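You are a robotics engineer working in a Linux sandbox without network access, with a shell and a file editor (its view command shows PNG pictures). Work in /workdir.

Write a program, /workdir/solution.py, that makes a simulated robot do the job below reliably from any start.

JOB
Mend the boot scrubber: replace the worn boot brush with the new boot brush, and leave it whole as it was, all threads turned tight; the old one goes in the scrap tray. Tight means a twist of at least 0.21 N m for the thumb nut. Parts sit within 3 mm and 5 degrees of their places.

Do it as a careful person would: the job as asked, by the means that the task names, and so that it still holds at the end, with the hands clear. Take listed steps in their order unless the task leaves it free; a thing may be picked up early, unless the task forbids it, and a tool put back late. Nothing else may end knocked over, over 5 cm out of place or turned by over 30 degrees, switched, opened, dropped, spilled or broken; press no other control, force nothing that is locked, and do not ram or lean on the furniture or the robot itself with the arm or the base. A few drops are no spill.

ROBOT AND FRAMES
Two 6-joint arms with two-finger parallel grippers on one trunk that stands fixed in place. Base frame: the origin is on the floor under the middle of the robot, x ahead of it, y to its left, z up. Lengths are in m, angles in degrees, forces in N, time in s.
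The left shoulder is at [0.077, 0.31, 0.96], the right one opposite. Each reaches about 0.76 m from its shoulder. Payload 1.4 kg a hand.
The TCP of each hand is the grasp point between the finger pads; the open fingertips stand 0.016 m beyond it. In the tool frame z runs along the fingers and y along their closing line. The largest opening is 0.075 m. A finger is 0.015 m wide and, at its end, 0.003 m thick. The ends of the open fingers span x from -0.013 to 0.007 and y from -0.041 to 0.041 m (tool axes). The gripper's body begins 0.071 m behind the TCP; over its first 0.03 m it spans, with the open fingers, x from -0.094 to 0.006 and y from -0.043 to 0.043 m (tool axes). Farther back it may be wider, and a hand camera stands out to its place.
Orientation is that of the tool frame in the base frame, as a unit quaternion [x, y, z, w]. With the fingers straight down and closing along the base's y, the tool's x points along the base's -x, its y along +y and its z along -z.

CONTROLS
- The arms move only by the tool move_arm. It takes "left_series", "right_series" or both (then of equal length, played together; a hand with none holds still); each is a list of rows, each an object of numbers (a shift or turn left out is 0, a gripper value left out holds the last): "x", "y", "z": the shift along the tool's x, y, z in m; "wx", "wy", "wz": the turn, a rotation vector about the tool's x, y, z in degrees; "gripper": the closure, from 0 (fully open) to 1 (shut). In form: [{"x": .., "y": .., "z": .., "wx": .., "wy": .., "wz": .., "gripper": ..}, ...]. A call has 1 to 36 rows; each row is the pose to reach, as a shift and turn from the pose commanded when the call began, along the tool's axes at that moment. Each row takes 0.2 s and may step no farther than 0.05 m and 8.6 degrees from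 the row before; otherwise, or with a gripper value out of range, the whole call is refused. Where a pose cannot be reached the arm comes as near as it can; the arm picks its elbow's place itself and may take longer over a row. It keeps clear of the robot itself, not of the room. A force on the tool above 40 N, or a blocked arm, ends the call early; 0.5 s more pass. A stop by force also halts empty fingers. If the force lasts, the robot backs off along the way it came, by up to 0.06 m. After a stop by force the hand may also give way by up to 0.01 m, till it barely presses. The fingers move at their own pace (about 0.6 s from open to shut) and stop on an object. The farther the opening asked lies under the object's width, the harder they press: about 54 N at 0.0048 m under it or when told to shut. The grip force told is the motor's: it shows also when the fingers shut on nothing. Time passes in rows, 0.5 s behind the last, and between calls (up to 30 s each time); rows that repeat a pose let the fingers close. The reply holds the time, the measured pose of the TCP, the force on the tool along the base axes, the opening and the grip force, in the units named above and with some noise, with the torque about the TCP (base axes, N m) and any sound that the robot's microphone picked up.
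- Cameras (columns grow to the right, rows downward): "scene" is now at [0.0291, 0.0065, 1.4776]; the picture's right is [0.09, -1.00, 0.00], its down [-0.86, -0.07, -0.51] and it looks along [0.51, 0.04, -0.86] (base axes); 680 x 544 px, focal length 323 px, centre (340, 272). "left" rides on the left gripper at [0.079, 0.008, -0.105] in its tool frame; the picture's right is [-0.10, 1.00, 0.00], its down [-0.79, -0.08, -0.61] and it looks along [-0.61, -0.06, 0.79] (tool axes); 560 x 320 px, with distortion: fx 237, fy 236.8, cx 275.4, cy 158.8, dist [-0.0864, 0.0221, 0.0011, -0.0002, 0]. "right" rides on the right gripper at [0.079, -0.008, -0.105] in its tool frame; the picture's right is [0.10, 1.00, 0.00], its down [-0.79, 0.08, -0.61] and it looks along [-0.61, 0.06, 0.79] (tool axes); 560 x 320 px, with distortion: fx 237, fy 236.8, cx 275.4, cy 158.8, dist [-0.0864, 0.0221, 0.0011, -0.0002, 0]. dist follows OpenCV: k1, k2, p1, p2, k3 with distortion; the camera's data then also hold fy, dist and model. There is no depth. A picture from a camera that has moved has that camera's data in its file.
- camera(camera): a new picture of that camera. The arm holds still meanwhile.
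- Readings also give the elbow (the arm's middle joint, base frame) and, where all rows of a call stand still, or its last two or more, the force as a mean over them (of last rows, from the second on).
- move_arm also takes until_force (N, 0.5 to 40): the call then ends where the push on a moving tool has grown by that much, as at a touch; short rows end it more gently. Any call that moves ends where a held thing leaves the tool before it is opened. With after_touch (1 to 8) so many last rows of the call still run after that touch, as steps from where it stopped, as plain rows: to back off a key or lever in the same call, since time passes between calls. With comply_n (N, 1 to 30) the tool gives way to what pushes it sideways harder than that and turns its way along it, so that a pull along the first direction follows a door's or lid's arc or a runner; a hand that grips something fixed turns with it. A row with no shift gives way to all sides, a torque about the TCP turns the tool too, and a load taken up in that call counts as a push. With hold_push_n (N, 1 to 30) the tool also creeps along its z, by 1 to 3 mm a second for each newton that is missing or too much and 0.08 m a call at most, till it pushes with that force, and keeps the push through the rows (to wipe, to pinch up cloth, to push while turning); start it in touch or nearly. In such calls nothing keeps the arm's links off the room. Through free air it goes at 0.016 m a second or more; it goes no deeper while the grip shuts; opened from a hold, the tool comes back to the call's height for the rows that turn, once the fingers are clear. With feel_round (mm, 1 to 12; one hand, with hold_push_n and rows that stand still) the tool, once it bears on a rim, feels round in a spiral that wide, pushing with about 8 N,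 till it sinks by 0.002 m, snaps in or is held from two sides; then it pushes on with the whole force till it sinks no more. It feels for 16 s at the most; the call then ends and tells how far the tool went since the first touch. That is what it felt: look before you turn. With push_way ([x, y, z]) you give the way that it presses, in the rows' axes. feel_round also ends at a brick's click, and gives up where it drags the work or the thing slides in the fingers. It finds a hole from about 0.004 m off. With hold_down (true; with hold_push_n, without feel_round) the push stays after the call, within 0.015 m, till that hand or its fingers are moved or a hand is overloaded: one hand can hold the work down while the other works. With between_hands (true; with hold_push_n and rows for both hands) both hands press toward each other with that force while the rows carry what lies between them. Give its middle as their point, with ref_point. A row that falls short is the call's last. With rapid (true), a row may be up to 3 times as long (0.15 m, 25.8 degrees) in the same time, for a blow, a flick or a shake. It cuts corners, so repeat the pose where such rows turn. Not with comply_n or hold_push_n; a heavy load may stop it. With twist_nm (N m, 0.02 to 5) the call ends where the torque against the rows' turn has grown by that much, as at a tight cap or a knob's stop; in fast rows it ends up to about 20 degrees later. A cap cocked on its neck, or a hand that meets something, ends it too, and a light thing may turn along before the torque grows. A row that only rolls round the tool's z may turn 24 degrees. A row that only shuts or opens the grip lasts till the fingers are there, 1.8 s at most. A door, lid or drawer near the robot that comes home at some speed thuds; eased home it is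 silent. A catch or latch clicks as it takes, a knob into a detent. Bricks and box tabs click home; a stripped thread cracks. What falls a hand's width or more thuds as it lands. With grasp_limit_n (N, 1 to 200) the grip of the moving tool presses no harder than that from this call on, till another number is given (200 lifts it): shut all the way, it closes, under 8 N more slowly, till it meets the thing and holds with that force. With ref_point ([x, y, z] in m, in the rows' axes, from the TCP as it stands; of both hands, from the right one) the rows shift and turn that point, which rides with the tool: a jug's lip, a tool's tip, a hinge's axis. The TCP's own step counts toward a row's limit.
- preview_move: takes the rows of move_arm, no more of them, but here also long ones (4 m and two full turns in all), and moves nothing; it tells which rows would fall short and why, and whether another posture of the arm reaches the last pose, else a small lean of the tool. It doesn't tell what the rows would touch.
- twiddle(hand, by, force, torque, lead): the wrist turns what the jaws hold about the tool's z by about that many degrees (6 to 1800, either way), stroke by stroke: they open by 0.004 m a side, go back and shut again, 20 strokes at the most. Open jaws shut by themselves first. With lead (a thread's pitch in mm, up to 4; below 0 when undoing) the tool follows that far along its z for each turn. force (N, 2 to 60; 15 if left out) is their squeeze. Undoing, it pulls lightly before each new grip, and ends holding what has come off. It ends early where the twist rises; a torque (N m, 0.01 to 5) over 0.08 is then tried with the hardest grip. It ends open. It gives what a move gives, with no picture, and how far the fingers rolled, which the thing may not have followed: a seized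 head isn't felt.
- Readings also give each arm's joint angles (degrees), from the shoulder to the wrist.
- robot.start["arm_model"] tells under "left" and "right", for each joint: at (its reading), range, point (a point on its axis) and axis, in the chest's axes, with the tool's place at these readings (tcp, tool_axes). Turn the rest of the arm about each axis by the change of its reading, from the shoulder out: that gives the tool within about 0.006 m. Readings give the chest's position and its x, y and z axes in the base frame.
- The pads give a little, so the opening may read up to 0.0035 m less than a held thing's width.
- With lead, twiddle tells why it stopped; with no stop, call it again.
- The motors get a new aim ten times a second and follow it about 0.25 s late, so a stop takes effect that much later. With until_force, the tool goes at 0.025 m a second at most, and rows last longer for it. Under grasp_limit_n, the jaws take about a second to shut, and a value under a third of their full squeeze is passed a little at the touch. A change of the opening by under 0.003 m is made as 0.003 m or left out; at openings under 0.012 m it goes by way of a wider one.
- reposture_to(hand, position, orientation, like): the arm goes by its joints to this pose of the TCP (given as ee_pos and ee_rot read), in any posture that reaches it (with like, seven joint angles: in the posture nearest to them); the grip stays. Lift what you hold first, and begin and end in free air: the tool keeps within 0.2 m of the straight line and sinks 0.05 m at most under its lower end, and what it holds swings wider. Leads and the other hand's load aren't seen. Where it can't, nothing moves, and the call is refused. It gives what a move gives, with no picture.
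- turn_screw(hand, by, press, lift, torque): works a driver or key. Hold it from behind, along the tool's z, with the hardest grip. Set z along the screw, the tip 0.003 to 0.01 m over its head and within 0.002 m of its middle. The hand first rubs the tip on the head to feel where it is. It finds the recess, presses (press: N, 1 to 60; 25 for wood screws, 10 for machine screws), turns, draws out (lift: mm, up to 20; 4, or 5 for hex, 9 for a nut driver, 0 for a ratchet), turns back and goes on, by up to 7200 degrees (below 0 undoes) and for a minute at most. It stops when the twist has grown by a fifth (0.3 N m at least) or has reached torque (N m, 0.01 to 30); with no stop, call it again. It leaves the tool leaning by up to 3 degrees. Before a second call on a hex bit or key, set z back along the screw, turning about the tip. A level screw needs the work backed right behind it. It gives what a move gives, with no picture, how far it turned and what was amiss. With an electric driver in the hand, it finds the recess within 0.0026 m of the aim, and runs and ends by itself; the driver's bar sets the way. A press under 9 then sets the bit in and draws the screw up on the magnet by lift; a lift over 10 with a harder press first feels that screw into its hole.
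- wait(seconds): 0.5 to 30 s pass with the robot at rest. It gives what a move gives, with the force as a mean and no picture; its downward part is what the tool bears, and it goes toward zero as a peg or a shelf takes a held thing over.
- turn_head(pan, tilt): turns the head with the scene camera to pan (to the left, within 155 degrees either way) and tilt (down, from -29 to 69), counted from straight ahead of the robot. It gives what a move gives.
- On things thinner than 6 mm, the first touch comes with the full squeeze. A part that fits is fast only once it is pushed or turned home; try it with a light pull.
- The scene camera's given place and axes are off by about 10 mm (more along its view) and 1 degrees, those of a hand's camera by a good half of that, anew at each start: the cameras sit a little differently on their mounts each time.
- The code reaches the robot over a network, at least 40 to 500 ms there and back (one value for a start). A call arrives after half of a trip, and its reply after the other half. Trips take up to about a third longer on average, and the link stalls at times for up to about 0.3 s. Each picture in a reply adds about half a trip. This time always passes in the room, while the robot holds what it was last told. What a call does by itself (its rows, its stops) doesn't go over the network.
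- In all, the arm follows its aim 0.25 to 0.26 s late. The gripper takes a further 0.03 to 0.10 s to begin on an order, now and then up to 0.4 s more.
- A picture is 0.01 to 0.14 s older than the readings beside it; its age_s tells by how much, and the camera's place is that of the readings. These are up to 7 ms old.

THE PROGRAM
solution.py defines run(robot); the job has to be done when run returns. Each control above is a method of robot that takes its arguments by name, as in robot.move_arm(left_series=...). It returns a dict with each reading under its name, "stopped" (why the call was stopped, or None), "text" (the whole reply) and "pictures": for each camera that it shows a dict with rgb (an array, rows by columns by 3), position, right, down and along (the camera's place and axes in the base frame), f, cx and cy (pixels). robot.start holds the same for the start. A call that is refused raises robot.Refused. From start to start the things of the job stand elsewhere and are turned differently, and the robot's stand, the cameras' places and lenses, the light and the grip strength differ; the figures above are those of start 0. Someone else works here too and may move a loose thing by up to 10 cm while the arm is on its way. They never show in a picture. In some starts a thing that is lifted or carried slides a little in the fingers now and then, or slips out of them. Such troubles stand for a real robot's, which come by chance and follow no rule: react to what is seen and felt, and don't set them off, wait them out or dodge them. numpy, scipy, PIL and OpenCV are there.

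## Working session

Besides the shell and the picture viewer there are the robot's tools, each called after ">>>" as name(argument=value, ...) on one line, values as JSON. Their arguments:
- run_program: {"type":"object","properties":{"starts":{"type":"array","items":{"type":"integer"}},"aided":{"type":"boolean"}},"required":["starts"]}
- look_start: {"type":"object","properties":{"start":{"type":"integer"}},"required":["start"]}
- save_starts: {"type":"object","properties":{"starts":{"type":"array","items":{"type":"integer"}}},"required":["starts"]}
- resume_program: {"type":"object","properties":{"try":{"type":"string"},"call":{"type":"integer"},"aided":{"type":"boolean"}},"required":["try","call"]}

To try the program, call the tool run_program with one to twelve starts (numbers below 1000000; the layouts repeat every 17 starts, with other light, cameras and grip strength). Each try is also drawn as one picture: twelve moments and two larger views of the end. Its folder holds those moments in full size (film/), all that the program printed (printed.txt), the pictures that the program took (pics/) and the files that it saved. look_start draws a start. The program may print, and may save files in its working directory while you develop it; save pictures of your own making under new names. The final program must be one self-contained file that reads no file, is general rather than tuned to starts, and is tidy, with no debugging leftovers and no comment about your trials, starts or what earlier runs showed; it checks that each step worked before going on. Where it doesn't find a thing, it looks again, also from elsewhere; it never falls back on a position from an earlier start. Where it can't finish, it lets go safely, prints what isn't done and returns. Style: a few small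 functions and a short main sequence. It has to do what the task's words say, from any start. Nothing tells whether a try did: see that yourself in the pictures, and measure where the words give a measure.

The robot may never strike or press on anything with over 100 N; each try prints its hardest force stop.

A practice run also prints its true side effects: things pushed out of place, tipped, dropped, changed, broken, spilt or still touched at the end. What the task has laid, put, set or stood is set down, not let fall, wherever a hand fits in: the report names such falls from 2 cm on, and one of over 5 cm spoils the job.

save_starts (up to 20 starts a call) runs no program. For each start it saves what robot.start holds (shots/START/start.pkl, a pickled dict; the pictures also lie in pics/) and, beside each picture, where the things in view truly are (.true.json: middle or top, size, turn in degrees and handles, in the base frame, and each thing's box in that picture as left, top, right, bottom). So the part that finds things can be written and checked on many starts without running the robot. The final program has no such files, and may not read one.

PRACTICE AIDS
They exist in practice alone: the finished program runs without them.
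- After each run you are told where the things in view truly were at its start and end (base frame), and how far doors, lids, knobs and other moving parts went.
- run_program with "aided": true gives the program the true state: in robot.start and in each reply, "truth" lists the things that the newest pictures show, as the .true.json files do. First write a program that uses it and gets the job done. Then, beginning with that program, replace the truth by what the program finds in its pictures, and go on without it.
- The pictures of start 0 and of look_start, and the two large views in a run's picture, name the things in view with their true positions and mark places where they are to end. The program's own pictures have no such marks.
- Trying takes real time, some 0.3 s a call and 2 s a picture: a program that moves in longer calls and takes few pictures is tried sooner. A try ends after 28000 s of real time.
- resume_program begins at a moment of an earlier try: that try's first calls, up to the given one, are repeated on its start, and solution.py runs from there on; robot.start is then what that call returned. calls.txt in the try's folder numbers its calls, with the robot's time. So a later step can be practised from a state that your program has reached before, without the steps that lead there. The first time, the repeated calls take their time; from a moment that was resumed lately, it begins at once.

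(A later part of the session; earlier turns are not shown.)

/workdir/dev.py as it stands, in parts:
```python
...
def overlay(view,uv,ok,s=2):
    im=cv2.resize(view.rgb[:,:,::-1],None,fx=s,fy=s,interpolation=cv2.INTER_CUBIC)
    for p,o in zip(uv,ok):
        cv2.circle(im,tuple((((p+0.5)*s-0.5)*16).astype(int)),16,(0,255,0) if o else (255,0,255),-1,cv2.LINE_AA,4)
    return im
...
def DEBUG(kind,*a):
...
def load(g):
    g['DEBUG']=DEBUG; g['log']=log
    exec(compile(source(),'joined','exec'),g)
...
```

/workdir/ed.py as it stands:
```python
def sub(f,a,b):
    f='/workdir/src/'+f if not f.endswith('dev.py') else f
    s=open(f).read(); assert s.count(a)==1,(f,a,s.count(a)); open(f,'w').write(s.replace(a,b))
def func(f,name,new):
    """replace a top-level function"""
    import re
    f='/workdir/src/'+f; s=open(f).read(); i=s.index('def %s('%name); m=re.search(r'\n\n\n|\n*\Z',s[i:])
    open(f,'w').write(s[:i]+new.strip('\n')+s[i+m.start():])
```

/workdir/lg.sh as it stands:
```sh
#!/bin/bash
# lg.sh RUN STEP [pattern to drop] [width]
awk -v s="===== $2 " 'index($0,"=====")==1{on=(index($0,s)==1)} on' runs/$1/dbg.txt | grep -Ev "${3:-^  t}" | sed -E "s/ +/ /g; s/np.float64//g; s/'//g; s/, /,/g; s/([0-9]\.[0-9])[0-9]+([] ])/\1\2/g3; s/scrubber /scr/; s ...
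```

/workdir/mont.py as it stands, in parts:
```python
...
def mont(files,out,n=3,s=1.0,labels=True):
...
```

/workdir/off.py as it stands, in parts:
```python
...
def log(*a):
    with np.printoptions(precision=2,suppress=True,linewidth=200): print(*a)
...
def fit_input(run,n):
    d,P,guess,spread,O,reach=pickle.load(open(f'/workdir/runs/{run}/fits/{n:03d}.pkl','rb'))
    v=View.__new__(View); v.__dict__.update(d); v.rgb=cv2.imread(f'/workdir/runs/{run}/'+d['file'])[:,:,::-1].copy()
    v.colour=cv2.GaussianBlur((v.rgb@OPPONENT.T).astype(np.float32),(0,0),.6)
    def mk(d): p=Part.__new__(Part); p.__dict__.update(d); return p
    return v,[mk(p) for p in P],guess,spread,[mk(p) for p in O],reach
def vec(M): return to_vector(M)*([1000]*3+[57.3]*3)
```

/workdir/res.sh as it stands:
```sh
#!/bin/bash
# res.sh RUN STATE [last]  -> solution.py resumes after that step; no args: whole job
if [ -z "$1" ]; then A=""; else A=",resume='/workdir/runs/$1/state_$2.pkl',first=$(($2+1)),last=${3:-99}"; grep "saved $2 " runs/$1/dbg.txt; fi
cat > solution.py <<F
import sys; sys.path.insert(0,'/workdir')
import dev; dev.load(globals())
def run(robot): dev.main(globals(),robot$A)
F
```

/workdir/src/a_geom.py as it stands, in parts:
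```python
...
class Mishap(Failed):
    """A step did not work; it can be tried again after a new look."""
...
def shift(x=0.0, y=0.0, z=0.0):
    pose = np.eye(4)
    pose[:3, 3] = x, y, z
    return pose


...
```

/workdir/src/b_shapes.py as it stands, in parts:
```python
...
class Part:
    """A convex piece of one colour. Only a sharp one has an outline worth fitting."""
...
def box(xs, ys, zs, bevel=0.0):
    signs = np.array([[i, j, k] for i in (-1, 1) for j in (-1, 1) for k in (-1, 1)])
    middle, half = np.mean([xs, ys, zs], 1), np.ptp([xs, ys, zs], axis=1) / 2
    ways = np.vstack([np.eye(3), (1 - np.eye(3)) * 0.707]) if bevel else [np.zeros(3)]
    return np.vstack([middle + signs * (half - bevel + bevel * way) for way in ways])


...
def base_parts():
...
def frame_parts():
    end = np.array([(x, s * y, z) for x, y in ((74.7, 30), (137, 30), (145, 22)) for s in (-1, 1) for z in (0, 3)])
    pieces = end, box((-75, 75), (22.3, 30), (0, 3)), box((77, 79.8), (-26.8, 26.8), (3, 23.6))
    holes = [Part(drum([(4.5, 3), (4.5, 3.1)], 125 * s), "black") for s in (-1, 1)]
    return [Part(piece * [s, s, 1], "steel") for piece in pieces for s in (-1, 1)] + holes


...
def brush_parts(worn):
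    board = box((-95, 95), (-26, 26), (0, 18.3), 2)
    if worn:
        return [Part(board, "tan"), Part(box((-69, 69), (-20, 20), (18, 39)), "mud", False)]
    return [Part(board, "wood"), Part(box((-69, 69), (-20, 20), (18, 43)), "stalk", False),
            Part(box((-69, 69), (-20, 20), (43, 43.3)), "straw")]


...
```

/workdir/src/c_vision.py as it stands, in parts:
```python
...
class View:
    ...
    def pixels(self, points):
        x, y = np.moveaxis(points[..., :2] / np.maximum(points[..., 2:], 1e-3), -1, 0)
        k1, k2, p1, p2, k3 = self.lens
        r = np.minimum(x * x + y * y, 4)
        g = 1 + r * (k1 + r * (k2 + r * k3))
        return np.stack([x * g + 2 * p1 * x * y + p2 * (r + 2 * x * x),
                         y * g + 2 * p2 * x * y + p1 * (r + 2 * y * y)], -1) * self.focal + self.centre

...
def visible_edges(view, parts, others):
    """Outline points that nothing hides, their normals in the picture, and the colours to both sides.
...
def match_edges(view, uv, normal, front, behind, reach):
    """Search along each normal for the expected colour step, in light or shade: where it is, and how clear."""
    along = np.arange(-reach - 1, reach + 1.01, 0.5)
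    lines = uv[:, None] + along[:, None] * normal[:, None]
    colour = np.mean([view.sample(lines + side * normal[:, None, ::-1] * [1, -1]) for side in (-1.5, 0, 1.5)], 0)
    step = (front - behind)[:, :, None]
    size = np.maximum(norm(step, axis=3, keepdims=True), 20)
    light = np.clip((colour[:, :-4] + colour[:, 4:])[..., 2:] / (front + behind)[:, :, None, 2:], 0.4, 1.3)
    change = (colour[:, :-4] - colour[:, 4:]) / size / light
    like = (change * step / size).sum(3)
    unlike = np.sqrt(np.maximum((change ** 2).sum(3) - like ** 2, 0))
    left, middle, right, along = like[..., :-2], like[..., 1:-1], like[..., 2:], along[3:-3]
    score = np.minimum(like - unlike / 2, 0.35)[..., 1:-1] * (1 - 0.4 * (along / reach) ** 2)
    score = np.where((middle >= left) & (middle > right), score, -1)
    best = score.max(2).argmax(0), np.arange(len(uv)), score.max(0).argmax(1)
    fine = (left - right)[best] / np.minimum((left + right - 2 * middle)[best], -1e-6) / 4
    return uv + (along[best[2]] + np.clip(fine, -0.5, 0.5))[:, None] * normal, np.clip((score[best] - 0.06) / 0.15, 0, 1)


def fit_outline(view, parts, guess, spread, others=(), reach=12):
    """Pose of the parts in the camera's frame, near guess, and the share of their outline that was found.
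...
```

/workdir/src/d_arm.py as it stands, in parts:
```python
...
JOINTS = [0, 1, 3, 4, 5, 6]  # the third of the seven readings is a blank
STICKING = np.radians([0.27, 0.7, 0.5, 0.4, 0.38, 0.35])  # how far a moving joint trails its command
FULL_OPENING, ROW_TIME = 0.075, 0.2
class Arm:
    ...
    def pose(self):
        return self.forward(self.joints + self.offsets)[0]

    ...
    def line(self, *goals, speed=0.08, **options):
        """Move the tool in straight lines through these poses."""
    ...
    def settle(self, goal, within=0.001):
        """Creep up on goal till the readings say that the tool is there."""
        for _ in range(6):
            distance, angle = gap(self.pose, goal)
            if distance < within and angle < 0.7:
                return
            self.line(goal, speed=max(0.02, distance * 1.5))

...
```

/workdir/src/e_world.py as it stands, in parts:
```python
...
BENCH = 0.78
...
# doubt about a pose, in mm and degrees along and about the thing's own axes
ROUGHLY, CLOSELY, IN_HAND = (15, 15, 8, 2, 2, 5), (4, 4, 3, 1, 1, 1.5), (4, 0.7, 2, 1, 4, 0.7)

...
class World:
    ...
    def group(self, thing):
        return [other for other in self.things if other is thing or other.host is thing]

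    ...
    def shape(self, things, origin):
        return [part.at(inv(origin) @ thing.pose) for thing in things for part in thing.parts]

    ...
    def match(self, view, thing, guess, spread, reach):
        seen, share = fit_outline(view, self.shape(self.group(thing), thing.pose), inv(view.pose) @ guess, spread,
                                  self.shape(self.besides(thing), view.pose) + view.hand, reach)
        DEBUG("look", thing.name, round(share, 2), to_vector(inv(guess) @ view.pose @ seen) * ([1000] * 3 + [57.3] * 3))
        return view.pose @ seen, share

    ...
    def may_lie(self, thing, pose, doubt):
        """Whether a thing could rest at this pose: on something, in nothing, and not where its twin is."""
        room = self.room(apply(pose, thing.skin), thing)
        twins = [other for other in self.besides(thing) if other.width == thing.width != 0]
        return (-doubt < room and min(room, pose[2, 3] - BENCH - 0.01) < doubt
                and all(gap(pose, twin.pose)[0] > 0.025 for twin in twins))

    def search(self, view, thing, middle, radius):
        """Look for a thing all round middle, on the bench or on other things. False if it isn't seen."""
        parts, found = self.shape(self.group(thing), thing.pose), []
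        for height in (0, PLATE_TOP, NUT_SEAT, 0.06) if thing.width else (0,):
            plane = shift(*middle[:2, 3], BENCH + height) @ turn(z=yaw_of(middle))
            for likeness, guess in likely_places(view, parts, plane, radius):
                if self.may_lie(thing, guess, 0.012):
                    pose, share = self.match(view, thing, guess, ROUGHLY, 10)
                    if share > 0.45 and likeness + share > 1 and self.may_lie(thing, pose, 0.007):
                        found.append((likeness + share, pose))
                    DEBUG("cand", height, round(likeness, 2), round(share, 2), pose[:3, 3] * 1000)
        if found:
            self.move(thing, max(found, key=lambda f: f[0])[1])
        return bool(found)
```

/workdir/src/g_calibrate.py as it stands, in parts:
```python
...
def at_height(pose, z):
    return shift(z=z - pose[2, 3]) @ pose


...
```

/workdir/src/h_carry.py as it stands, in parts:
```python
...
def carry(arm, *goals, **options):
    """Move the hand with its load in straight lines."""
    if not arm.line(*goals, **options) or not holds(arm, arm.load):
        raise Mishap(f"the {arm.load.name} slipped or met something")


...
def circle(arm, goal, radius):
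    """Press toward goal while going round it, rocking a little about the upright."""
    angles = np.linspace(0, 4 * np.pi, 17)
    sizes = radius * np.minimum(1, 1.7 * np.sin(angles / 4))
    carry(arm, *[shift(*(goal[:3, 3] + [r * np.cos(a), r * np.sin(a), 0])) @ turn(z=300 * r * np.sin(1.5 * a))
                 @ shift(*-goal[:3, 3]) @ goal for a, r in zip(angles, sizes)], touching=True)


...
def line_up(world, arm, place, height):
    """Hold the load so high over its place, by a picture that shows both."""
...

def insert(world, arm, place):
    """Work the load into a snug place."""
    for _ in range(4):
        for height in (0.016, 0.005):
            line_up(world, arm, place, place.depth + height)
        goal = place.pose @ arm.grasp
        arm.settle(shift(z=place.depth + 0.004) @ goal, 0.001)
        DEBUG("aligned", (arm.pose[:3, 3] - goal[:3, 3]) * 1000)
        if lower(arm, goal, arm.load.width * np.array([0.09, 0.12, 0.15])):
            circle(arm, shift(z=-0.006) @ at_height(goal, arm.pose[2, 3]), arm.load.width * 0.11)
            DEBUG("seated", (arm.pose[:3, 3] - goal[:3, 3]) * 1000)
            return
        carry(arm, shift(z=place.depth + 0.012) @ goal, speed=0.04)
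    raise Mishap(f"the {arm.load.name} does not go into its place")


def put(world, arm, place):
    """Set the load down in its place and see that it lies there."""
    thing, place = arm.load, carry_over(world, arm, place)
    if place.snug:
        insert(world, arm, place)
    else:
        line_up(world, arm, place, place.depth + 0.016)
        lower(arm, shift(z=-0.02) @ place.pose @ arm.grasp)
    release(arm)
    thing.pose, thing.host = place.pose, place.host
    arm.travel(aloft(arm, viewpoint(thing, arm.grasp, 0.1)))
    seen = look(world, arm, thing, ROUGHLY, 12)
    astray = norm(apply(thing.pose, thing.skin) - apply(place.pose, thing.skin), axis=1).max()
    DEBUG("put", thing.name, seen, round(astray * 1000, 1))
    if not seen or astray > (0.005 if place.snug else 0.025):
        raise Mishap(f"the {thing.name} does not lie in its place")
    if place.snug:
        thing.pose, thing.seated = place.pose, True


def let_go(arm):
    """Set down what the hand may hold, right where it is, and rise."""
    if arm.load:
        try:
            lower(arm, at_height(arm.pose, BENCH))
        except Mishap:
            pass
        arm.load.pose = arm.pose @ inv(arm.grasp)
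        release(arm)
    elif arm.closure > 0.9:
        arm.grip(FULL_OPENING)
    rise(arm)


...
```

```bash
cd /workdir; cat > tmp/a.py <<'E'
import sys; sys.path.insert(0,'/workdir')
from off import *
import off; off.DEBUG=lambda *a:None
R='019_start37'
def rel(nb,nt,seat,parts=None):
    v,P,g,sp,O,r=fit_input(R,nb); B,s=fit_outline(v,base_parts(),g,sp,O+[p.at(g) for p in P[len(base_parts()):]],r)
    v,P,g,sp,O,r=fit_input(R,nt); T,s2=fit_outline(v,parts,g,sp,O,r)
    log(nb,round(s,2),round(s2,2),vec(inv(B@shift(z=seat))@T),'base z',(v.pose@B)[2,3]*1000)
for a in((7,8,.019),(11,12,.019),(19,20,.019),(21,22,.019)): rel(*a,brush_parts(False))
for a in((29,30,.037),(31,32,.037)): rel(*a,frame_parts())
E
python tmp/a.py; python - <<'E'
from ed import *
sub('c_vision.py','''    change = (colour[:, :-4] - colour[:, 4:]) / size / light
''','''    change = (colour[:, :-4] - colour[:, 4:]) / size
''')
sub('c_vision.py','''    light = np.clip((colour[:, :-4] + colour[:, 4:])[..., 2:] / (front + behind)[:, :, None, 2:], 0.4, 1.3)''','''    light = np.clip((colour[:, :-4] + colour[:, 4:])[..., 2] / (front + behind)[..., 2:], 0.4, 1.3)''')
sub('c_vision.py','np.minimum(like - unlike / 2, 0.35)','np.minimum((like - unlike / 2) / light, 0.35)')
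E
python tmp/a.py
```

```text
7 0.93 0.73 [-0.31  0.7  10.3  -0.56 -0.75  0.18] base z 781.6714832183028
11 0.95 0.75 [ 1.51  0.06 11.93  0.17 -0.52  0.  ] base z 781.1277234325689
19 0.93 0.72 [-1.15 -0.91  9.7  -0.36 -0.12 -0.27] base z 781.6691605955458
21 0.98 0.84 [-1.53 -0.64  3.62  0.17  0.01 -0.03] base z 781.8293890580187
29 0.96 0.8 [ 0.51  0.86 33.34  1.52 -0.93  0.37] base z 781.3880284169181
31 0.98 0.9 [3.48 0.33 4.33 0.22 1.4  0.37] base z 781.6007476323921
7 0.93 0.71 [ 0.25  0.6   9.56 -0.63 -0.87  0.14] base z 781.7977653701439
11 0.94 0.72 [ 2.03  0.02 11.23  0.16 -0.64 -0.06] base z 781.2540635835749
19 0.93 0.7 [-0.67 -1.04  8.8  -0.46 -0.21 -0.34] base z 781.7929380160749
21 0.99 0.85 [-1.43 -0.35  2.46  0.7   0.1  -0.04] base z 781.5244899119598
29 0.96 0.78 [ 0.8   0.69 32.65  1.51 -1.09  0.4 ] base z 781.3098454741146
31 0.99 0.91 [5.59 0.24 1.74 0.28 1.2  0.32] base z 781.2944974748888
```

```bash
cd /workdir; cat > tmp/a.py <<'E'
import sys; sys.path.insert(0,'/workdir')
from off import *
import off,mont; off.DEBUG=lambda k,*a: dev.FITS.append(a) if k=='fit' else None
D=[fit_input('019_start37',n) for n in(1,2,3,6,8,22)]
def parts(hl,hw,bl,bw,bev,h=18.3):
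    return [Part(box((-bl, bl), (-bw, bw), (0, h), bev), "wood"), Part(box((-hl, hl), (-hw, hw), (18, 43)), "stalk", False),Part(box((-hl, hl), (-hw, hw), (43, 43.3)), "straw")]
def score(x,show=False):
    S=0
    for v,P,g,sp,O,r in D:
        p,s=fit_outline(v,parts(*x),g,ROUGHLY,O,12)
        pts,nr,fr,bh=visible_edges(v,[q.at(p) for q in parts(*x)],O)
        uv=v.pixels(pts); f,c=match_edges(v,uv,nr,fr,bh,4); m=((uv-f)*nr).sum(1); S+=(c*np.exp(-m*m/2/.8**2)).sum()-.3*len(pts)
        if show: W=v.pose@p; log(round(s,2),W[:3,3]*1000,np.degrees(W[2,:2]))
    return S
x=np.array([69,20,95,26,2,18.3]); score(x,True)
for k,ds in((1,np.arange(-1,2.6,.5)),(0,np.arange(-2,3,1.)),(4,(-1.5,-1,0,1,2)),(5,(-2,-1,0,1)),(1,np.arange(-1,1.1,.5))):
    sc=[score(x+d*np.eye(6)[k]) for d in ds]; x=x+ds[np.argmax(sc)]*np.eye(6)[k]; print(k,x,np.round(sc).astype(int))
score(x,True)
mont.mont([dev.overlay(*dev.FITS[i],s=3)[:,500:1200] for i in(-5,-3)],'tmp/m.png',2,1)
E
python tmp/a.py
```

```text
0.88 [512.56 281.43 782.75] [0.09 4.46]
0.8 [513.73 283.09 780.88] [0.  1.3]
0.92 [509.99 284.08 859.35] [-1.35 -1.48]
0.88 [457.64  21.47 822.86] [ 0.52 -1.57]
0.71 [458.99  21.18 810.52] [ 1.19 -0.72]
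0.91 [459.36  25.15 803.84] [0.19 2.33]
1 [69.  19.  95.  26.   2.  18.3] [520 453 371 375 332 274 250 241]
0 [69.  19.  95.  26.   2.  18.3] [467 506 520 510 481]
4 [69.  19.  95.  26.   1.  18.3] [528 530 520 505 484]
5 [69.  19.  95.  26.   1.  19.3] [489 513 530 531]
1 [69.  18.5 95.  26.   1.  19.3] [496 548 531 470 409]
0.96 [514.06 281.12 780.97] [0.46 1.42]
0.96 [514.41 283.26 780.44] [0.4  1.55]
0.87 [510.56 284.53 857.89] [-1.47  1.74]
0.9 [457.85  20.77 822.42] [0.94 0.94]
0.78 [459.04  20.12 810.23] [1.78 1.58]
0.93 [458.97  24.14 802.71] [ 0.45 -0.11]
```

View /workdir/tmp/m.png

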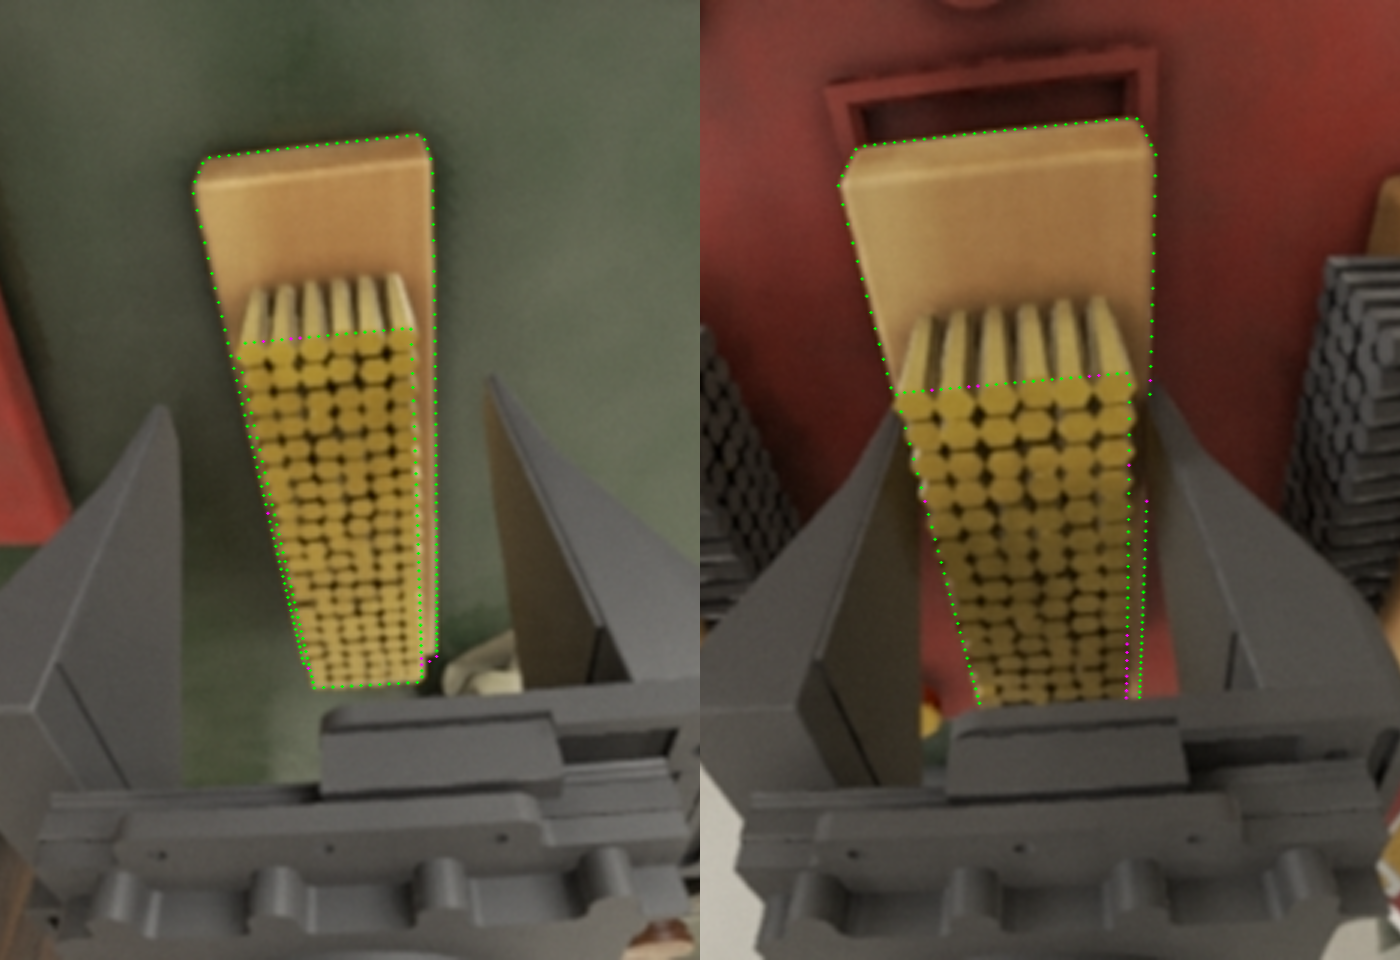

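```bash
cd /workdir; python - <<'E'
from ed import *
sub('b_shapes.py','(0, 18.3), 2)\n    if worn','(0, 18.3), 1.2)\n    if worn')
sub('b_shapes.py','box((-69, 69), (-20, 20), (18, 43))','box((-69, 69), (-18.5, 18.5), (18, 43))')
sub('b_shapes.py','box((-69, 69), (-20, 20), (43, 43.3))','box((-69, 69), (-18.5, 18.5), (43, 43.3))')
sub('e_world.py','(4, 0.7, 2, 1, 4, 0.7)','(4, 0.7, 2, 0.3, 4, 0.7)')
E
cat > tmp/a.py <<'E'
import pickle,numpy as np
M=pickle.load(open('/workdir/runs/019_start37/moves.pkl','rb')); np.set_printoptions(precision=2,suppress=True,linewidth=200)
M=[m for m in M if m[0]=='left']
for a,b in list(zip(M,M[1:]))[10:27]+list(zip(M,M[1:]))[84:104]:
    print('%.0f'%b[8],b[3],(b[5] or '-')[:3],'cmd',np.degrees(b[1]-a[1]),'mv',np.degrees(b[2]-a[2]),'lag',np.degrees(b[1]-b[2]))
E
python tmp/a.py | sed -E 's/ +/ /g'
```

```text
412 1 new cmd [ 0.44 0. 0.23 -0.28 0.96 0.25] mv [ 0.24 0.01 0.06 -0.08 0.72 0.21] lag [ 0.41 -1.19 0.12 -0.39 0.47 0.24]
413 1 new cmd [ 0.13 -0.06 0.06 0. 0.15 0. ] mv [ 0.36 -0.04 0.01 0.08 0.37 0.02] lag [ 0.18 -1.2 0.16 -0.47 0.24 0.22]
414 2 new cmd [-0.62 1.74 0.75 -1.13 -0.84 0. ] mv [-0.34 0.06 0.85 -1.52 -0.57 0.03] lag [-0.1 0.47 0.07 -0.09 -0.03 0.19]
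415 2 new cmd [ 0.54 0.4 0.69 -1.08 0.76 0. ] mv [ 0.28 0.04 -0.01 -0.05 0.12 -0.05] lag [ 0.16 0.83 0.76 -1.11 0.61 0.24]
419 17 new cmd [-0.5 -1.49 -0.15 0.25 -0.79 -0.01] mv [-0.18 0.32 -0.54 0.35 -0.2 0.31] lag [-0.16 -0.99 1.14 -1.22 0.02 -0.08]
420 2 new cmd [ 0.5 1.42 0.04 -0.06 0.79 -0.7 ] mv [ 0.25 0.03 0.2 -0.24 0.01 -0.08] lag [ 0.09 0.4 0.98 -1.04 0.81 -0.7 ]
422 2 new cmd [-0.54 0.22 0.36 -0.58 0. 0. ] mv [-0.23 -0.11 0.28 -0.28 0.08 -0.07] lag [-0.21 0.74 1.06 -1.34 0.72 -0.63]
426 17 new cmd [ 0.06 -1.53 -0.21 0.34 -0.8 0.7 ] mv [-0.03 -0.15 0.03 -0.05 -0.38 -0.08] lag [-0.13 -0.64 0.83 -0.95 0.3 0.15]
427 2 new cmd [ 0.48 1.34 -0.1 0.16 0.8 -0.7 ] mv [ 0.26 -0.15 0.4 -0.39 0.11 -0.07] lag [ 0.1 0.85 0.33 -0.41 1. -0.48]
428 2 new cmd [-0.54 0.19 0.3 -0.49 0. 0. ] mv [-0.25 0.17 -0.25 0.21 0.12 0.06] lag [-0.19 0.87 0.89 -1.11 0.88 -0.55]
432 17 new cmd [-0. -1.54 -0.23 0.37 -0.82 0.7 ] mv [-0.09 -0.06 -0.29 0.5 1.28 -0.33] lag [-0.1 -0.62 0.95 -1.24 -1.22 0.48]
433 2 new cmd [ 0.54 1.24 -0.26 0.41 0.06 -0. ] mv [ 0.23 -0. 0.1 -0.11 0.01 -0.01] lag [ 0.22 0.63 0.6 -0.72 -1.17 0.5 ]
434 2 new cmd [ 0. 0.3 0.49 -0.79 0. 0. ] mv [ 0.04 0. 0.08 -0.1 0.12 0.04] lag [ 0.17 0.92 1.01 -1.41 -1.29 0.46]
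435 2 new cmd [-0.54 -2.76 -3.67 4.83 -0. -0. ] mv [-0.18 -0.12 -1.55 3.26 -0.57 0.19] lag [-0.18 -1.72 -1.12 0.16 -0.72 0.27]
436 3 new cmd [ 0.57 -0.52 -0.7 0.64 -0.15 0. ] mv [ 0.14 -0.39 -1.53 1.09 -0.47 0.03] lag [ 0.25 -1.85 -0.28 -0.29 -0.4 0.24]
438 4 new cmd [ 0. 1.63 3.26 -3.52 0.8 0. ] mv [ 0.09 -0.28 3.22 -3.71 0.24 0.03] lag [ 0.16 0.06 -0.24 -0.1 0.16 0.21]
439 1 new cmd [ 0. 0.22 -0.99 0.79 0.39 0. ] mv [0.01 0.02 0.02 0.29 0.06 0.15] lag [ 0.15 0.26 -1.25 0.39 0.49 0.06]
521 1 new cmd [ 0.12 0.16 -1.11 1.5 0.26 -0.12] mv [ 0.01 0.07 -0.17 0.33 0.03 -0.17] lag [ 0.02 -0.65 -0.18 -0.35 0.07 0.19]
522 1 new cmd [0. 0. 0. 0. 0. 0.] mv [ 0.05 -0.1 -0.25 0.12 -0.03 0.06] lag [-0.03 -0.56 0.07 -0.47 0.1 0.14]
524 4 - cmd [ 0. -3.29 -13.8 16.29 0. 0. ] mv [ -0.03 -2.72 -13.09 15.46 0.05 -0.19] lag [ 0. -1.13 -0.63 0.36 0.05 0.32]
524 2 - cmd [-4. -6.37 12.38 -5.25 -0.7 -4.07] mv [-3.84 -6.43 11.09 -4.46 -0.54 -3.74] lag [-0.16 -1.07 0.67 -0.43 -0.1 -0.01]
527 1 - cmd [0. 0. 0. 0. 0. 0.] mv [ 0.17 0.04 0.12 -0.1 0.26 0.07] lag [-0.32 -1.11 0.55 -0.33 -0.37 -0.08]
530 12 - cmd [-53.47 -27.47 39.63 -1.53 -7.03 -56.96] mv [-53.41 -27.67 39.42 -1.48 -6.88 -56.74] lag [-0.38 -0.91 0.76 -0.38 -0.52 -0.29]
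532 6 - cmd [ 7.71 5.69 14.21 -19.43 1.35 7.76] mv [ 7.06 4.24 14.47 -19.4 0.61 6.99] lag [ 0.27 0.54 0.5 -0.42 0.22 0.48]
534 4 - cmd [ 4.25 2.13 3.37 -6.18 -0.92 4.04] mv [ 4.26 2.18 3.35 -6.04 -0.43 4.21] lag [ 0.26 0.49 0.52 -0.56 -0.27 0.31]
534 1 - cmd [ 0. 0. -1.05 -0.09 0.87 -0.79] mv [ 0. 0.17 -0. -0.49 0.28 -0.69] lag [ 0.26 0.32 -0.53 -0.16 0.33 0.21]
536 3 - cmd [ 0. 2.02 2.04 -3.04 -0.8 1.03] mv [ 0.14 1.11 0.82 -2.29 0.01 0.98] lag [ 0.12 1.23 0.69 -0.91 -0.48 0.25]
537 1 - cmd [0. 0. 0. 0. 0. 0.] mv [-0.05 0.05 -0.07 0.01 -0.01 0.19] lag [ 0.17 1.19 0.76 -0.92 -0.47 0.06]
540 11 scr cmd [ 0. -12.53 -11.04 21.55 0. 0. ] mv [ 0.09 -9.92 -9.34 20.23 0.03 0.08] lag [ 0.09 -1.43 -0.94 0.39 -0.5 -0.02]
543 13 scr cmd [ 45.65 42.05 -62.89 12.96 2.23 49.62] mv [ 45.5 40.66 -62.44 12.88 1.12 49.3 ] lag [ 0.24 -0.03 -1.38 0.48 0.62 0.31]
545 2 scr cmd [ 0.65 -2.68 4.77 -4.46 1.17 0.88] mv [ 0.59 -0.43 3.2 -3.3 1.29 0.81] lag [ 0.3 -2.28 0.19 -0.68 0.5 0.38]
546 2 scr cmd [ 0.07 -0.51 0.24 -0.19 0. 0.12] mv [ 0.22 -0.74 0.75 -0.65 0.28 0.09] lag [ 0.15 -2.05 -0.33 -0.23 0.22 0.41]
547 1 scr cmd [-0.6 -0.06 -1.22 0.99 -0.91 0.07] mv [-0.29 -0.11 -0.1 0.5 -0.43 0.2 ] lag [-0.17 -2. -1.45 0.26 -0.26 0.28]
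548 1 scr cmd [ 0.65 0. -0.16 -0.91 0.86 -0.75] mv [ 0.32 0.05 -0.84 0.02 0.49 -0.14] lag [ 0.16 -2.05 -0.76 -0.66 0.11 -0.34]
548 1 scr cmd [-0.62 0. 1.35 -0.12 -0.95 0. ] mv [-0.24 -0.04 0.53 -0.39 -0.6 -0.13] lag [-0.21 -2.01 0.06 -0.39 -0.24 -0.21]
550 3 scr cmd [-0.37 -0.41 3.16 -3.04 -0.68 0.7 ] mv [-0.19 -0.27 2.47 -2.13 -0.47 0.08] lag [-0.39 -2.15 0.75 -1.3 -0.46 0.42]
551 1 scr cmd [-0.08 -0.08 0.43 -0.5 -0.06 0. ] mv [-0.21 -0.38 1.58 -1.27 -0.26 -0.02] lag [-0.27 -1.86 -0.4 -0.54 -0.26 0.44]
```

```bash
cd /workdir; cat > tmp/a.py <<'E'
import pickle,numpy as np
np.set_printoptions(precision=2,suppress=True,linewidth=200)
for s in(3,7,10):
    L=[l for l in pickle.load(open(f'runs/006_start{s}/log.pkl','rb')) if l[0]=='step']
    cmd=np.degrees([l[3]-l[1] for l in L]); mv=np.degrees([l[4]-l[2] for l in L]); lag=np.degrees([l[3]-l[4] for l in L])
    o=[]
    for j in range(6):
        up=(mv[:,j]>.12)&(cmd[:,j]>0); dn=(mv[:,j]<-.12)&(cmd[:,j]<0)
        o.append('%.2f+-%.2f(%.2f)'%((lag[up,j].mean()+lag[dn,j].mean())/2,(lag[up,j].mean()-lag[dn,j].mean())/2,np.r_[lag[up,j]-lag[up,j].mean(),lag[dn,j]-lag[dn,j].mean()].std()))
    print(s,*o)
E
python tmp/a.py
```

```text
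3 -0.04+-0.21(0.11) 0.08+-0.68(0.17) -0.20+-0.36(0.19) -0.04+-0.29(0.20) 0.01+-0.30(0.18) -0.04+-0.26(0.17)
7 -0.01+-0.25(0.11) 0.07+-0.66(0.22) -0.26+-0.24(0.29) 0.08+-0.26(0.15) 0.04+-0.37(0.24) -0.02+-0.34(0.15)
10 -0.04+-0.18(0.16) -0.10+-0.69(0.19) -0.03+-0.42(0.30) -0.03+-0.41(0.22) -0.04+-0.25(0.20) 0.00+-0.27(0.17)
```

```bash
cd /workdir; python - <<'E'
from ed import *
sub('d_arm.py','[0.27, 0.7, 0.5, 0.4, 0.38, 0.35]','[0.21, 0.68, 0.4, 0.34, 0.3, 0.29]')
sub('d_arm.py','self.line(goal, speed=max(0.02, distance * 1.5))','self.line(goal, goal, goal, speed=max(0.02, distance * 1.5))')
sub('d_arm.py','        for _ in range(6):\n            distance, angle = gap(self.pose, goal)','        for _ in range(5):\n            distance, angle = gap(self.pose, goal)')
func('h_carry.py','lower','''
def lower(arm, goal):
    """Go down through goal till the load is held up and pressed on lightly; returns how far above goal that is."""
    aim = left = arm.pose[2, 3] - goal[2, 3]
    while left - aim < 0.007:
        aim -= 0.005
        carry(arm, shift(z=aim) @ goal, shift(z=aim) @ goal, speed=0.03, touching=True)
        left = arm.pose[2, 3] - goal[2, 3]
        DEBUG("lower", round(aim * 1000, 1), (arm.pose[:3, 3] - goal[:3, 3]) * 1000)
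    return left
''')
func('h_carry.py','insert','''
def insert(world, arm, place):
    """Work the load into a snug place, circling ever wider where it is held up."""
    for _ in range(4):
        for height in (0.016, 0.005):
            line_up(world, arm, place, place.depth + height)
        goal = place.pose @ arm.grasp
        arm.settle(shift(z=place.depth + 0.004) @ goal)
        DEBUG("aligned", (arm.pose[:3, 3] - goal[:3, 3]) * 1000)
        for radius in arm.load.width * np.array([0.1, 0.1, 0.13, 0.16]):
            left = lower(arm, goal)
            circle(arm, shift(z=left - 0.006) @ goal, radius)
            DEBUG("circled", (arm.pose[:3, 3] - goal[:3, 3]) * 1000)
            if left < 0.0045:
                return
        carry(arm, shift(z=place.depth + 0.012) @ goal, speed=0.04)
    raise Mishap(f"the {arm.load.name} does not go into its place")
''')
sub('h_carry.py','lower(arm, shift(z=-0.02) @ place.pose @ arm.grasp)','lower(arm, place.pose @ arm.grasp)')
sub('h_carry.py','lower(arm, at_height(arm.pose, BENCH))','lower(arm, arm.pose)')
sub('h_carry.py','(0.005 if place.snug else 0.025)','(0.005 + place.depth / 4 if place.snug else 0.025)')
sub('e_world.py','''        parts, found = self.shape(self.group(thing), thing.pose), []
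''','''        parts, found = self.shape(self.group(thing), thing.pose), []
        pose, share = self.match(view, thing, thing.pose, ROUGHLY, 16)
        if share > 0.7 and self.may_lie(thing, pose, 0.007):
            found.append((0.6 + share, pose))
''')
E
./res.sh 019_start37 5; python -c "import solution"
```

```text
== saved 5 call 345
```

>>> resume_program(try="019_start37", call=345, aided=true)

```text
start 37: the program ran to its end; ended at 928 s after 226 calls; force stops 0; side effects: none; picture: runs/020_start37/film.png
truly, at the start (base frame, m): scrubber base middle [0.452, 0.017, 0.819], turned -87.0 degrees; new boot brush middle [0.511, 0.273, 0.802], turned 10.0 degrees; scraper frame middle [0.452, 0.017, 0.828], turned -87.0 degrees; thumb nut middle [0.444, 0.142, 0.828], turned -87.0 degrees; thumb nut middle [0.459, -0.108, 0.828], turned -87.0 degrees; worn boot brush middle [0.452, 0.017, 0.818], turned -87.0 degrees; scrap top [0.432, -0.292, 0.784], turned -89.0 degrees; scrap tray middle [0.432, -0.292, 0.795], turned -89.0 degrees; right bench drawer middle [0.456, -0.237, 0.662], slid to 0.0 (shut 0.0, open 0.33); scrubber leaflet middle [0.69, -0.092, 0.913], turned -87.0 degrees; middle bench drawer middle [0.456, 0.27, 0.662], slid to 0.0 (shut 0.0, open 0.33)
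truly, at the end (base frame, m): scrubber base middle [0.451, 0.017, 0.819], turned -86.0 degrees; new boot brush middle [0.451, 0.017, 0.821], turned -86.0 degrees; scraper frame middle [0.451, 0.016, 0.828], turned -86.0 degrees; thumb nut middle [0.443, 0.142, 0.828], turned 161.0 degrees; thumb nut middle [0.459, -0.108, 0.828], turned 155.0 degrees; worn boot brush middle [0.445, -0.296, 0.803], turned 180.0 degrees; scrap top [0.432, -0.292, 0.784], turned -89.0 degrees; scrap tray middle [0.432, -0.292, 0.795], turned -89.0 degrees; sole brush middle [0.6, -0.43, 0.797], turned -70.0 degrees; right bench drawer middle [0.456, -0.237, 0.662], slid to 0.0 (shut 0.0, open 0.33); middle bench drawer middle [0.456, 0.27, 0.662], slid to 0.0 (shut 0.0, open 0.33)
truly, parts that move: right bench drawer slides from 0 (shut) to 330 (open) mm: 0 at the start, 0 to 0 on the way, 0 at the end; middle bench drawer slides from 0 (shut) to 330 (open) mm: 0 at the start, 0 to 0 on the way, 0 at the end; right small cupboard door turns from 0 (shut) to 112 (open) degrees: 0 at the start, 0 to 0 on the way, 0 at the end; left small cupboard door turns from 0 (shut) to 112 (open) degrees: 0 at the start, 0 to 0 on the way, 0 at the end; left bench drawer slides from 0 (shut) to 330 (open) mm: 0 at the start, 0 to 0 on the way, 0 at the end
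```

```bash
cd /workdir; sed -i 's/; s\/scrubber \/scr\/; s\/scraper f\/fra\/; s\/new boot \/new\/; s\/worn boot\/wor\//; s\/(scrubber \/(scr\/; s\/(scraper f\/(fra\/; s\/(new boot \/(new\/; s\/(worn boot\/(wor\//' lg.sh; ./lg.sh 020_start37 6 '^  t|^look';  ./lg.sh 020_start37 7; ./lg.sh 020_start37 8 '^  t|^look'; ./lg.sh 020_start37 7 XX | tail -22 | cut -c1-150
```

```text
sed: -e expression #1, char 102: Unmatched ( or \(
sed: -e expression #1, char 102: Unmatched ( or \(
sed: -e expression #1, char 102: Unmatched ( or \(
sed: -e expression #1, char 102: Unmatched ( or \(
```

```bash
cd /workdir; cat > lg.py <<'E'
import sys,re
run,step=sys.argv[1:3]; drop=sys.argv[3] if len(sys.argv)>3 else r'^  t'; W=int(sys.argv[4]) if len(sys.argv)>4 else 170
on=False
for l in open(f'/workdir/runs/{run}/dbg.txt'):
    if l.startswith('====='): on=step=='all' or l.split()[1] in step.split(',')
    if on and not re.search(drop,l):
        l=l.rstrip().replace('np.float64','')
        if 'truth' in l:
            for a,b in(("scrubber ","scr"),("scraper f","fra"),("new boot ","new"),("worn boot","wor"),("thumb nut","nut"),("scrap tra","tra"),("'",""),(", ",","),(".0,",",")): l=l.replace(a,b)
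        l=re.sub(r'\[[^\]]*\]',lambda m:re.sub(r'(\d\.\d)\d+',r'\1',m[0]),l); l=re.sub(r'(\d\.\d\d)\d+',r'\1',l)
        print(re.sub(r'\[ ','[',re.sub(' +',' ',l)).replace(' ]',']')[:W])
E
printf '#!/bin/bash\npython /workdir/lg.py "$@"\n' > lg.sh; ./lg.sh 020_start37 6 '^  t|^look';  ./lg.sh 020_start37 7; ./lg.sh 020_start37 8 '^  t|^look'; ./lg.sh 020_start37 7 XX 150| tail -16
```

```text
===== 6 put the scraper frame back
plan scraper frame left 10 -0.01 -103.92 -53.02
aligned [1.3 0.2 29.5]
 truth 370 (scr,452,17,819,-86,0) (new,451,17,821,-86,0) (fra,451,14,857,-86,1) (nut,375,138,807,-140,0) (nut,393,-113,807,-146,0) (wor,445,-296,803,180,0) (tra,432,-292,
lower 24.6 [-1.0 -0.7 24.2]
lower 19.6 [0.2 0.7 21.4]
lower 14.6 [-0.7 -0.9 20.0]
lower 9.6 [0.6 1.3 17.6]
circled [0.8 1.0 15.6]
lower 10.7 [-0.0 0.1 12.5]
lower 5.7 [-0.4 0.1 8.8]
lower 0.7 [-0.5 0.1 4.2]
lower -4.3 [-0.6 0.1 0.8]
lower -9.3 [-0.6 0.0 0.6]
circled [1.0 1.4 1.8]
put scraper frame True 7.5
 truth 386 (scr,452,17,819,-86,0) (new,451,17,821,-86,0) (fra,451,16,828,-86,0) (nut,375,138,807,-140,0) (nut,393,-113,807,-146,0) (wor,445,-296,803,180,0) (tra,432,-292,
== saved 6 call 386
===== 7 screw the left nut tight
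plan left nut left 5 0 -0.19 -4.77
look scrubber 0.82 [-1.3 -0.0 -1.8 -0.4 0.3 0.1] fit (11, 395)
look left nut 0.8 [-0.6 0.0 0.8 -0.0 0.0 0.0] fit (12, 30)
look scrubber 0.86 [0.3 -1.1 -0.0 0.1 0.0 -0.0] fit (13, 357)
look left nut 0.84 [-0.9 -0.1 1.1 0. 0.0 -0.0] fit (14, 37)
look left nut 0.92 [0.1 -0.4 -1.2 0.0 1.8 -0.] fit (15, 40)
look scrubber 0.75 [-0.6 -0.0 0.4 -0.4 -0.0 -0.0] fit (16, 430)
look scrubber 0.79 [0.1 0.3 -0.3 0.2 0.0 0.0] fit (17, 403)
look left nut 0.79 [0.7 0. -0.0 0.0 -1.4 -0.] fit (18, 39)
look scrubber 0.77 [1.2 -1.1 -0.0 0.0 0.0 -0.2] fit (19, 390)
look left nut 0.74 [0.3 -0.0 -0.3 0.0 -0.2 -0.] fit (20, 38)
aligned [0.7 -0.7 13.6]
 truth 407 (scr,452,17,819,-86,0) (new,451,17,821,-86,0) (fra,451,16,828,-86,0) (nut,444,142,850,-141,0) (nut,393,-113,807,-146,0) (wor,445,-296,803,180,0) (tra,432,-292,
lower 8.6 [-0.1 1.2 7.9]
lower 3.6 [0.1 -0.0 4.3]
lower -1.4 [0.0 -0.5 -1.2]
lower -6.4 [0.3 -0.3 -1.3]
lower -11.4 [0.4 -0.3 -1.5]
circled [1.0 0.9 -1.0]
look scrubber 0.85 [0.4 0.2 0.7 -0.1 -0.2 0.0] fit (21, 459)
look left nut 0.97 [-0.7 0.3 0.8 0.0 0.0 0.] fit (22, 32)
put left nut True 1.1
 truth 418 (scr,451,17,819,-86,0) (new,451,17,821,-86,0) (fra,451,16,828,-86,0) (nut,444,142,836,-142,0) (nut,393,-113,807,-146,0) (wor,445,-296,803,180,0) (tra,432,-292,
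strokes left 0 -100.0 100.0
look scrubber 0.87 [-2.4 0.4 -0.2 0.4 -0.2 0.1] fit (23, 286)
look scrubber 0.91 [0.1 -0.8 -0.8 -0.2 -0.0 -0.1] fit (24, 288)
tight 1 0.73
== saved 7 call 476
===== 8 screw the right nut tight
plan right nut right 5 0 3.82 7.57
aligned [-0.3 0.7 15.1]
 truth 499 (scr,451,17,819,-86,0) (new,451,17,821,-86,0) (fra,451,16,828,-86,0) (nut,443,142,828,161,0) (nut,459,-108,851,-146,0) (wor,445,-296,803,180,0) (tra,432,-292,7
lower 10.1 [0.9 -0.7 11.0]
lower 5.1 [0.3 0.7 3.7]
lower 0.1 [0.4 -0.5 0.5]
lower -4.9 [-0.5 0.9 -0.8]
lower -9.9 [0.2 -0.2 -1.1]
circled [0.0 0.2 -0.4]
put right nut True 1.7
 truth 510 (scr,451,17,819,-86,0) (new,451,17,821,-86,0) (fra,451,16,828,-86,0) (nut,443,142,828,161,0) (nut,459,-108,836,-146,0) (wor,445,-296,803,180,0) (tra,432,-292,7
strokes right 0 -100.0 100.0
tight 1 0.7
== saved 8 call 569
ALL DONE
 t723.5 l n 36 [449.9 149.8 839.6] F [5.3 -1. 2.9] Tz 0.05 w 29.7 g 58.0 {'twist_nm': 0.35}
 t725.0 l n 1 [449.8 150.3 839.3] F [0.1 0.4 0.4] Tz 0.01 w 48.6 g 0.1
 t728.2 l n 13 [448.6 147.8 839.2] F [3.7 -2.2 -0.7] Tz -0.06 w 48.6 g 0.0 {'rapid': True}
 t729.7 l n 1 [447.8 147.7 838.9] F [1.8 -0.6 -0.4] Tz -0.02 w 31.5 g 57.8
 t737.6 l n 36 [449.3 149.2 838.7] F [8.1 -4.6 1.5] Tz 0.31 w 31.5 g 57.9 {'twist_nm': 0.35}
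 t738.6 l n 1 [449.2 149.9 836.7] F [3.9 -2. 0.3] Tz 0.04 w 48.6 g 0.1
 t742.0 l n 13 [447.1 147.4 838.5] F [0.5 -0.7 -1.1] Tz -0.02 w 48.6 g 0.0 {'rapid': True}
 t743.5 l n 1 [447.5 147.5 838.5] F [0.8 -1.9 -1.3] Tz 0.05 w 30.6 g 58.4
 t744.8 l n 36 [447.0 146.2 838.5] F [4.2 -0.1 3.2] Tz -0.1 w 30.3 g 55.5 {'twist_nm': 0.35} stopped in row 3 (left hand): the torque grew by the amou
 t745.7 l n 1 [447.2 147.9 838.1] F [-3.5 -1.3 1.6] Tz 0.51 w 30.3 g 55.1
 t746.5 l n 1 [446.3 146.6 837.9] F [-7.6 0.7 1.4] Tz 0.73 w 30.3 g 55.7
tight 1 0.73
 t747.3 l n 1 [446.7 146.8 838.4] F [0.7 -0.9 0.5] Tz 0.03 w 30.3 g 55.5
 t748.3 l n 1 [446.4 147.1 836.4] F [3.4 -1.7 0.5] Tz -0.02 w 49.2 g 0.0
 t749.8 l n 4 [444.3 147.2 901.7] F [-0.5 0.2 -1.6] Tz -0.03 w 49.2 g 0.1
== saved 7 call 476
```

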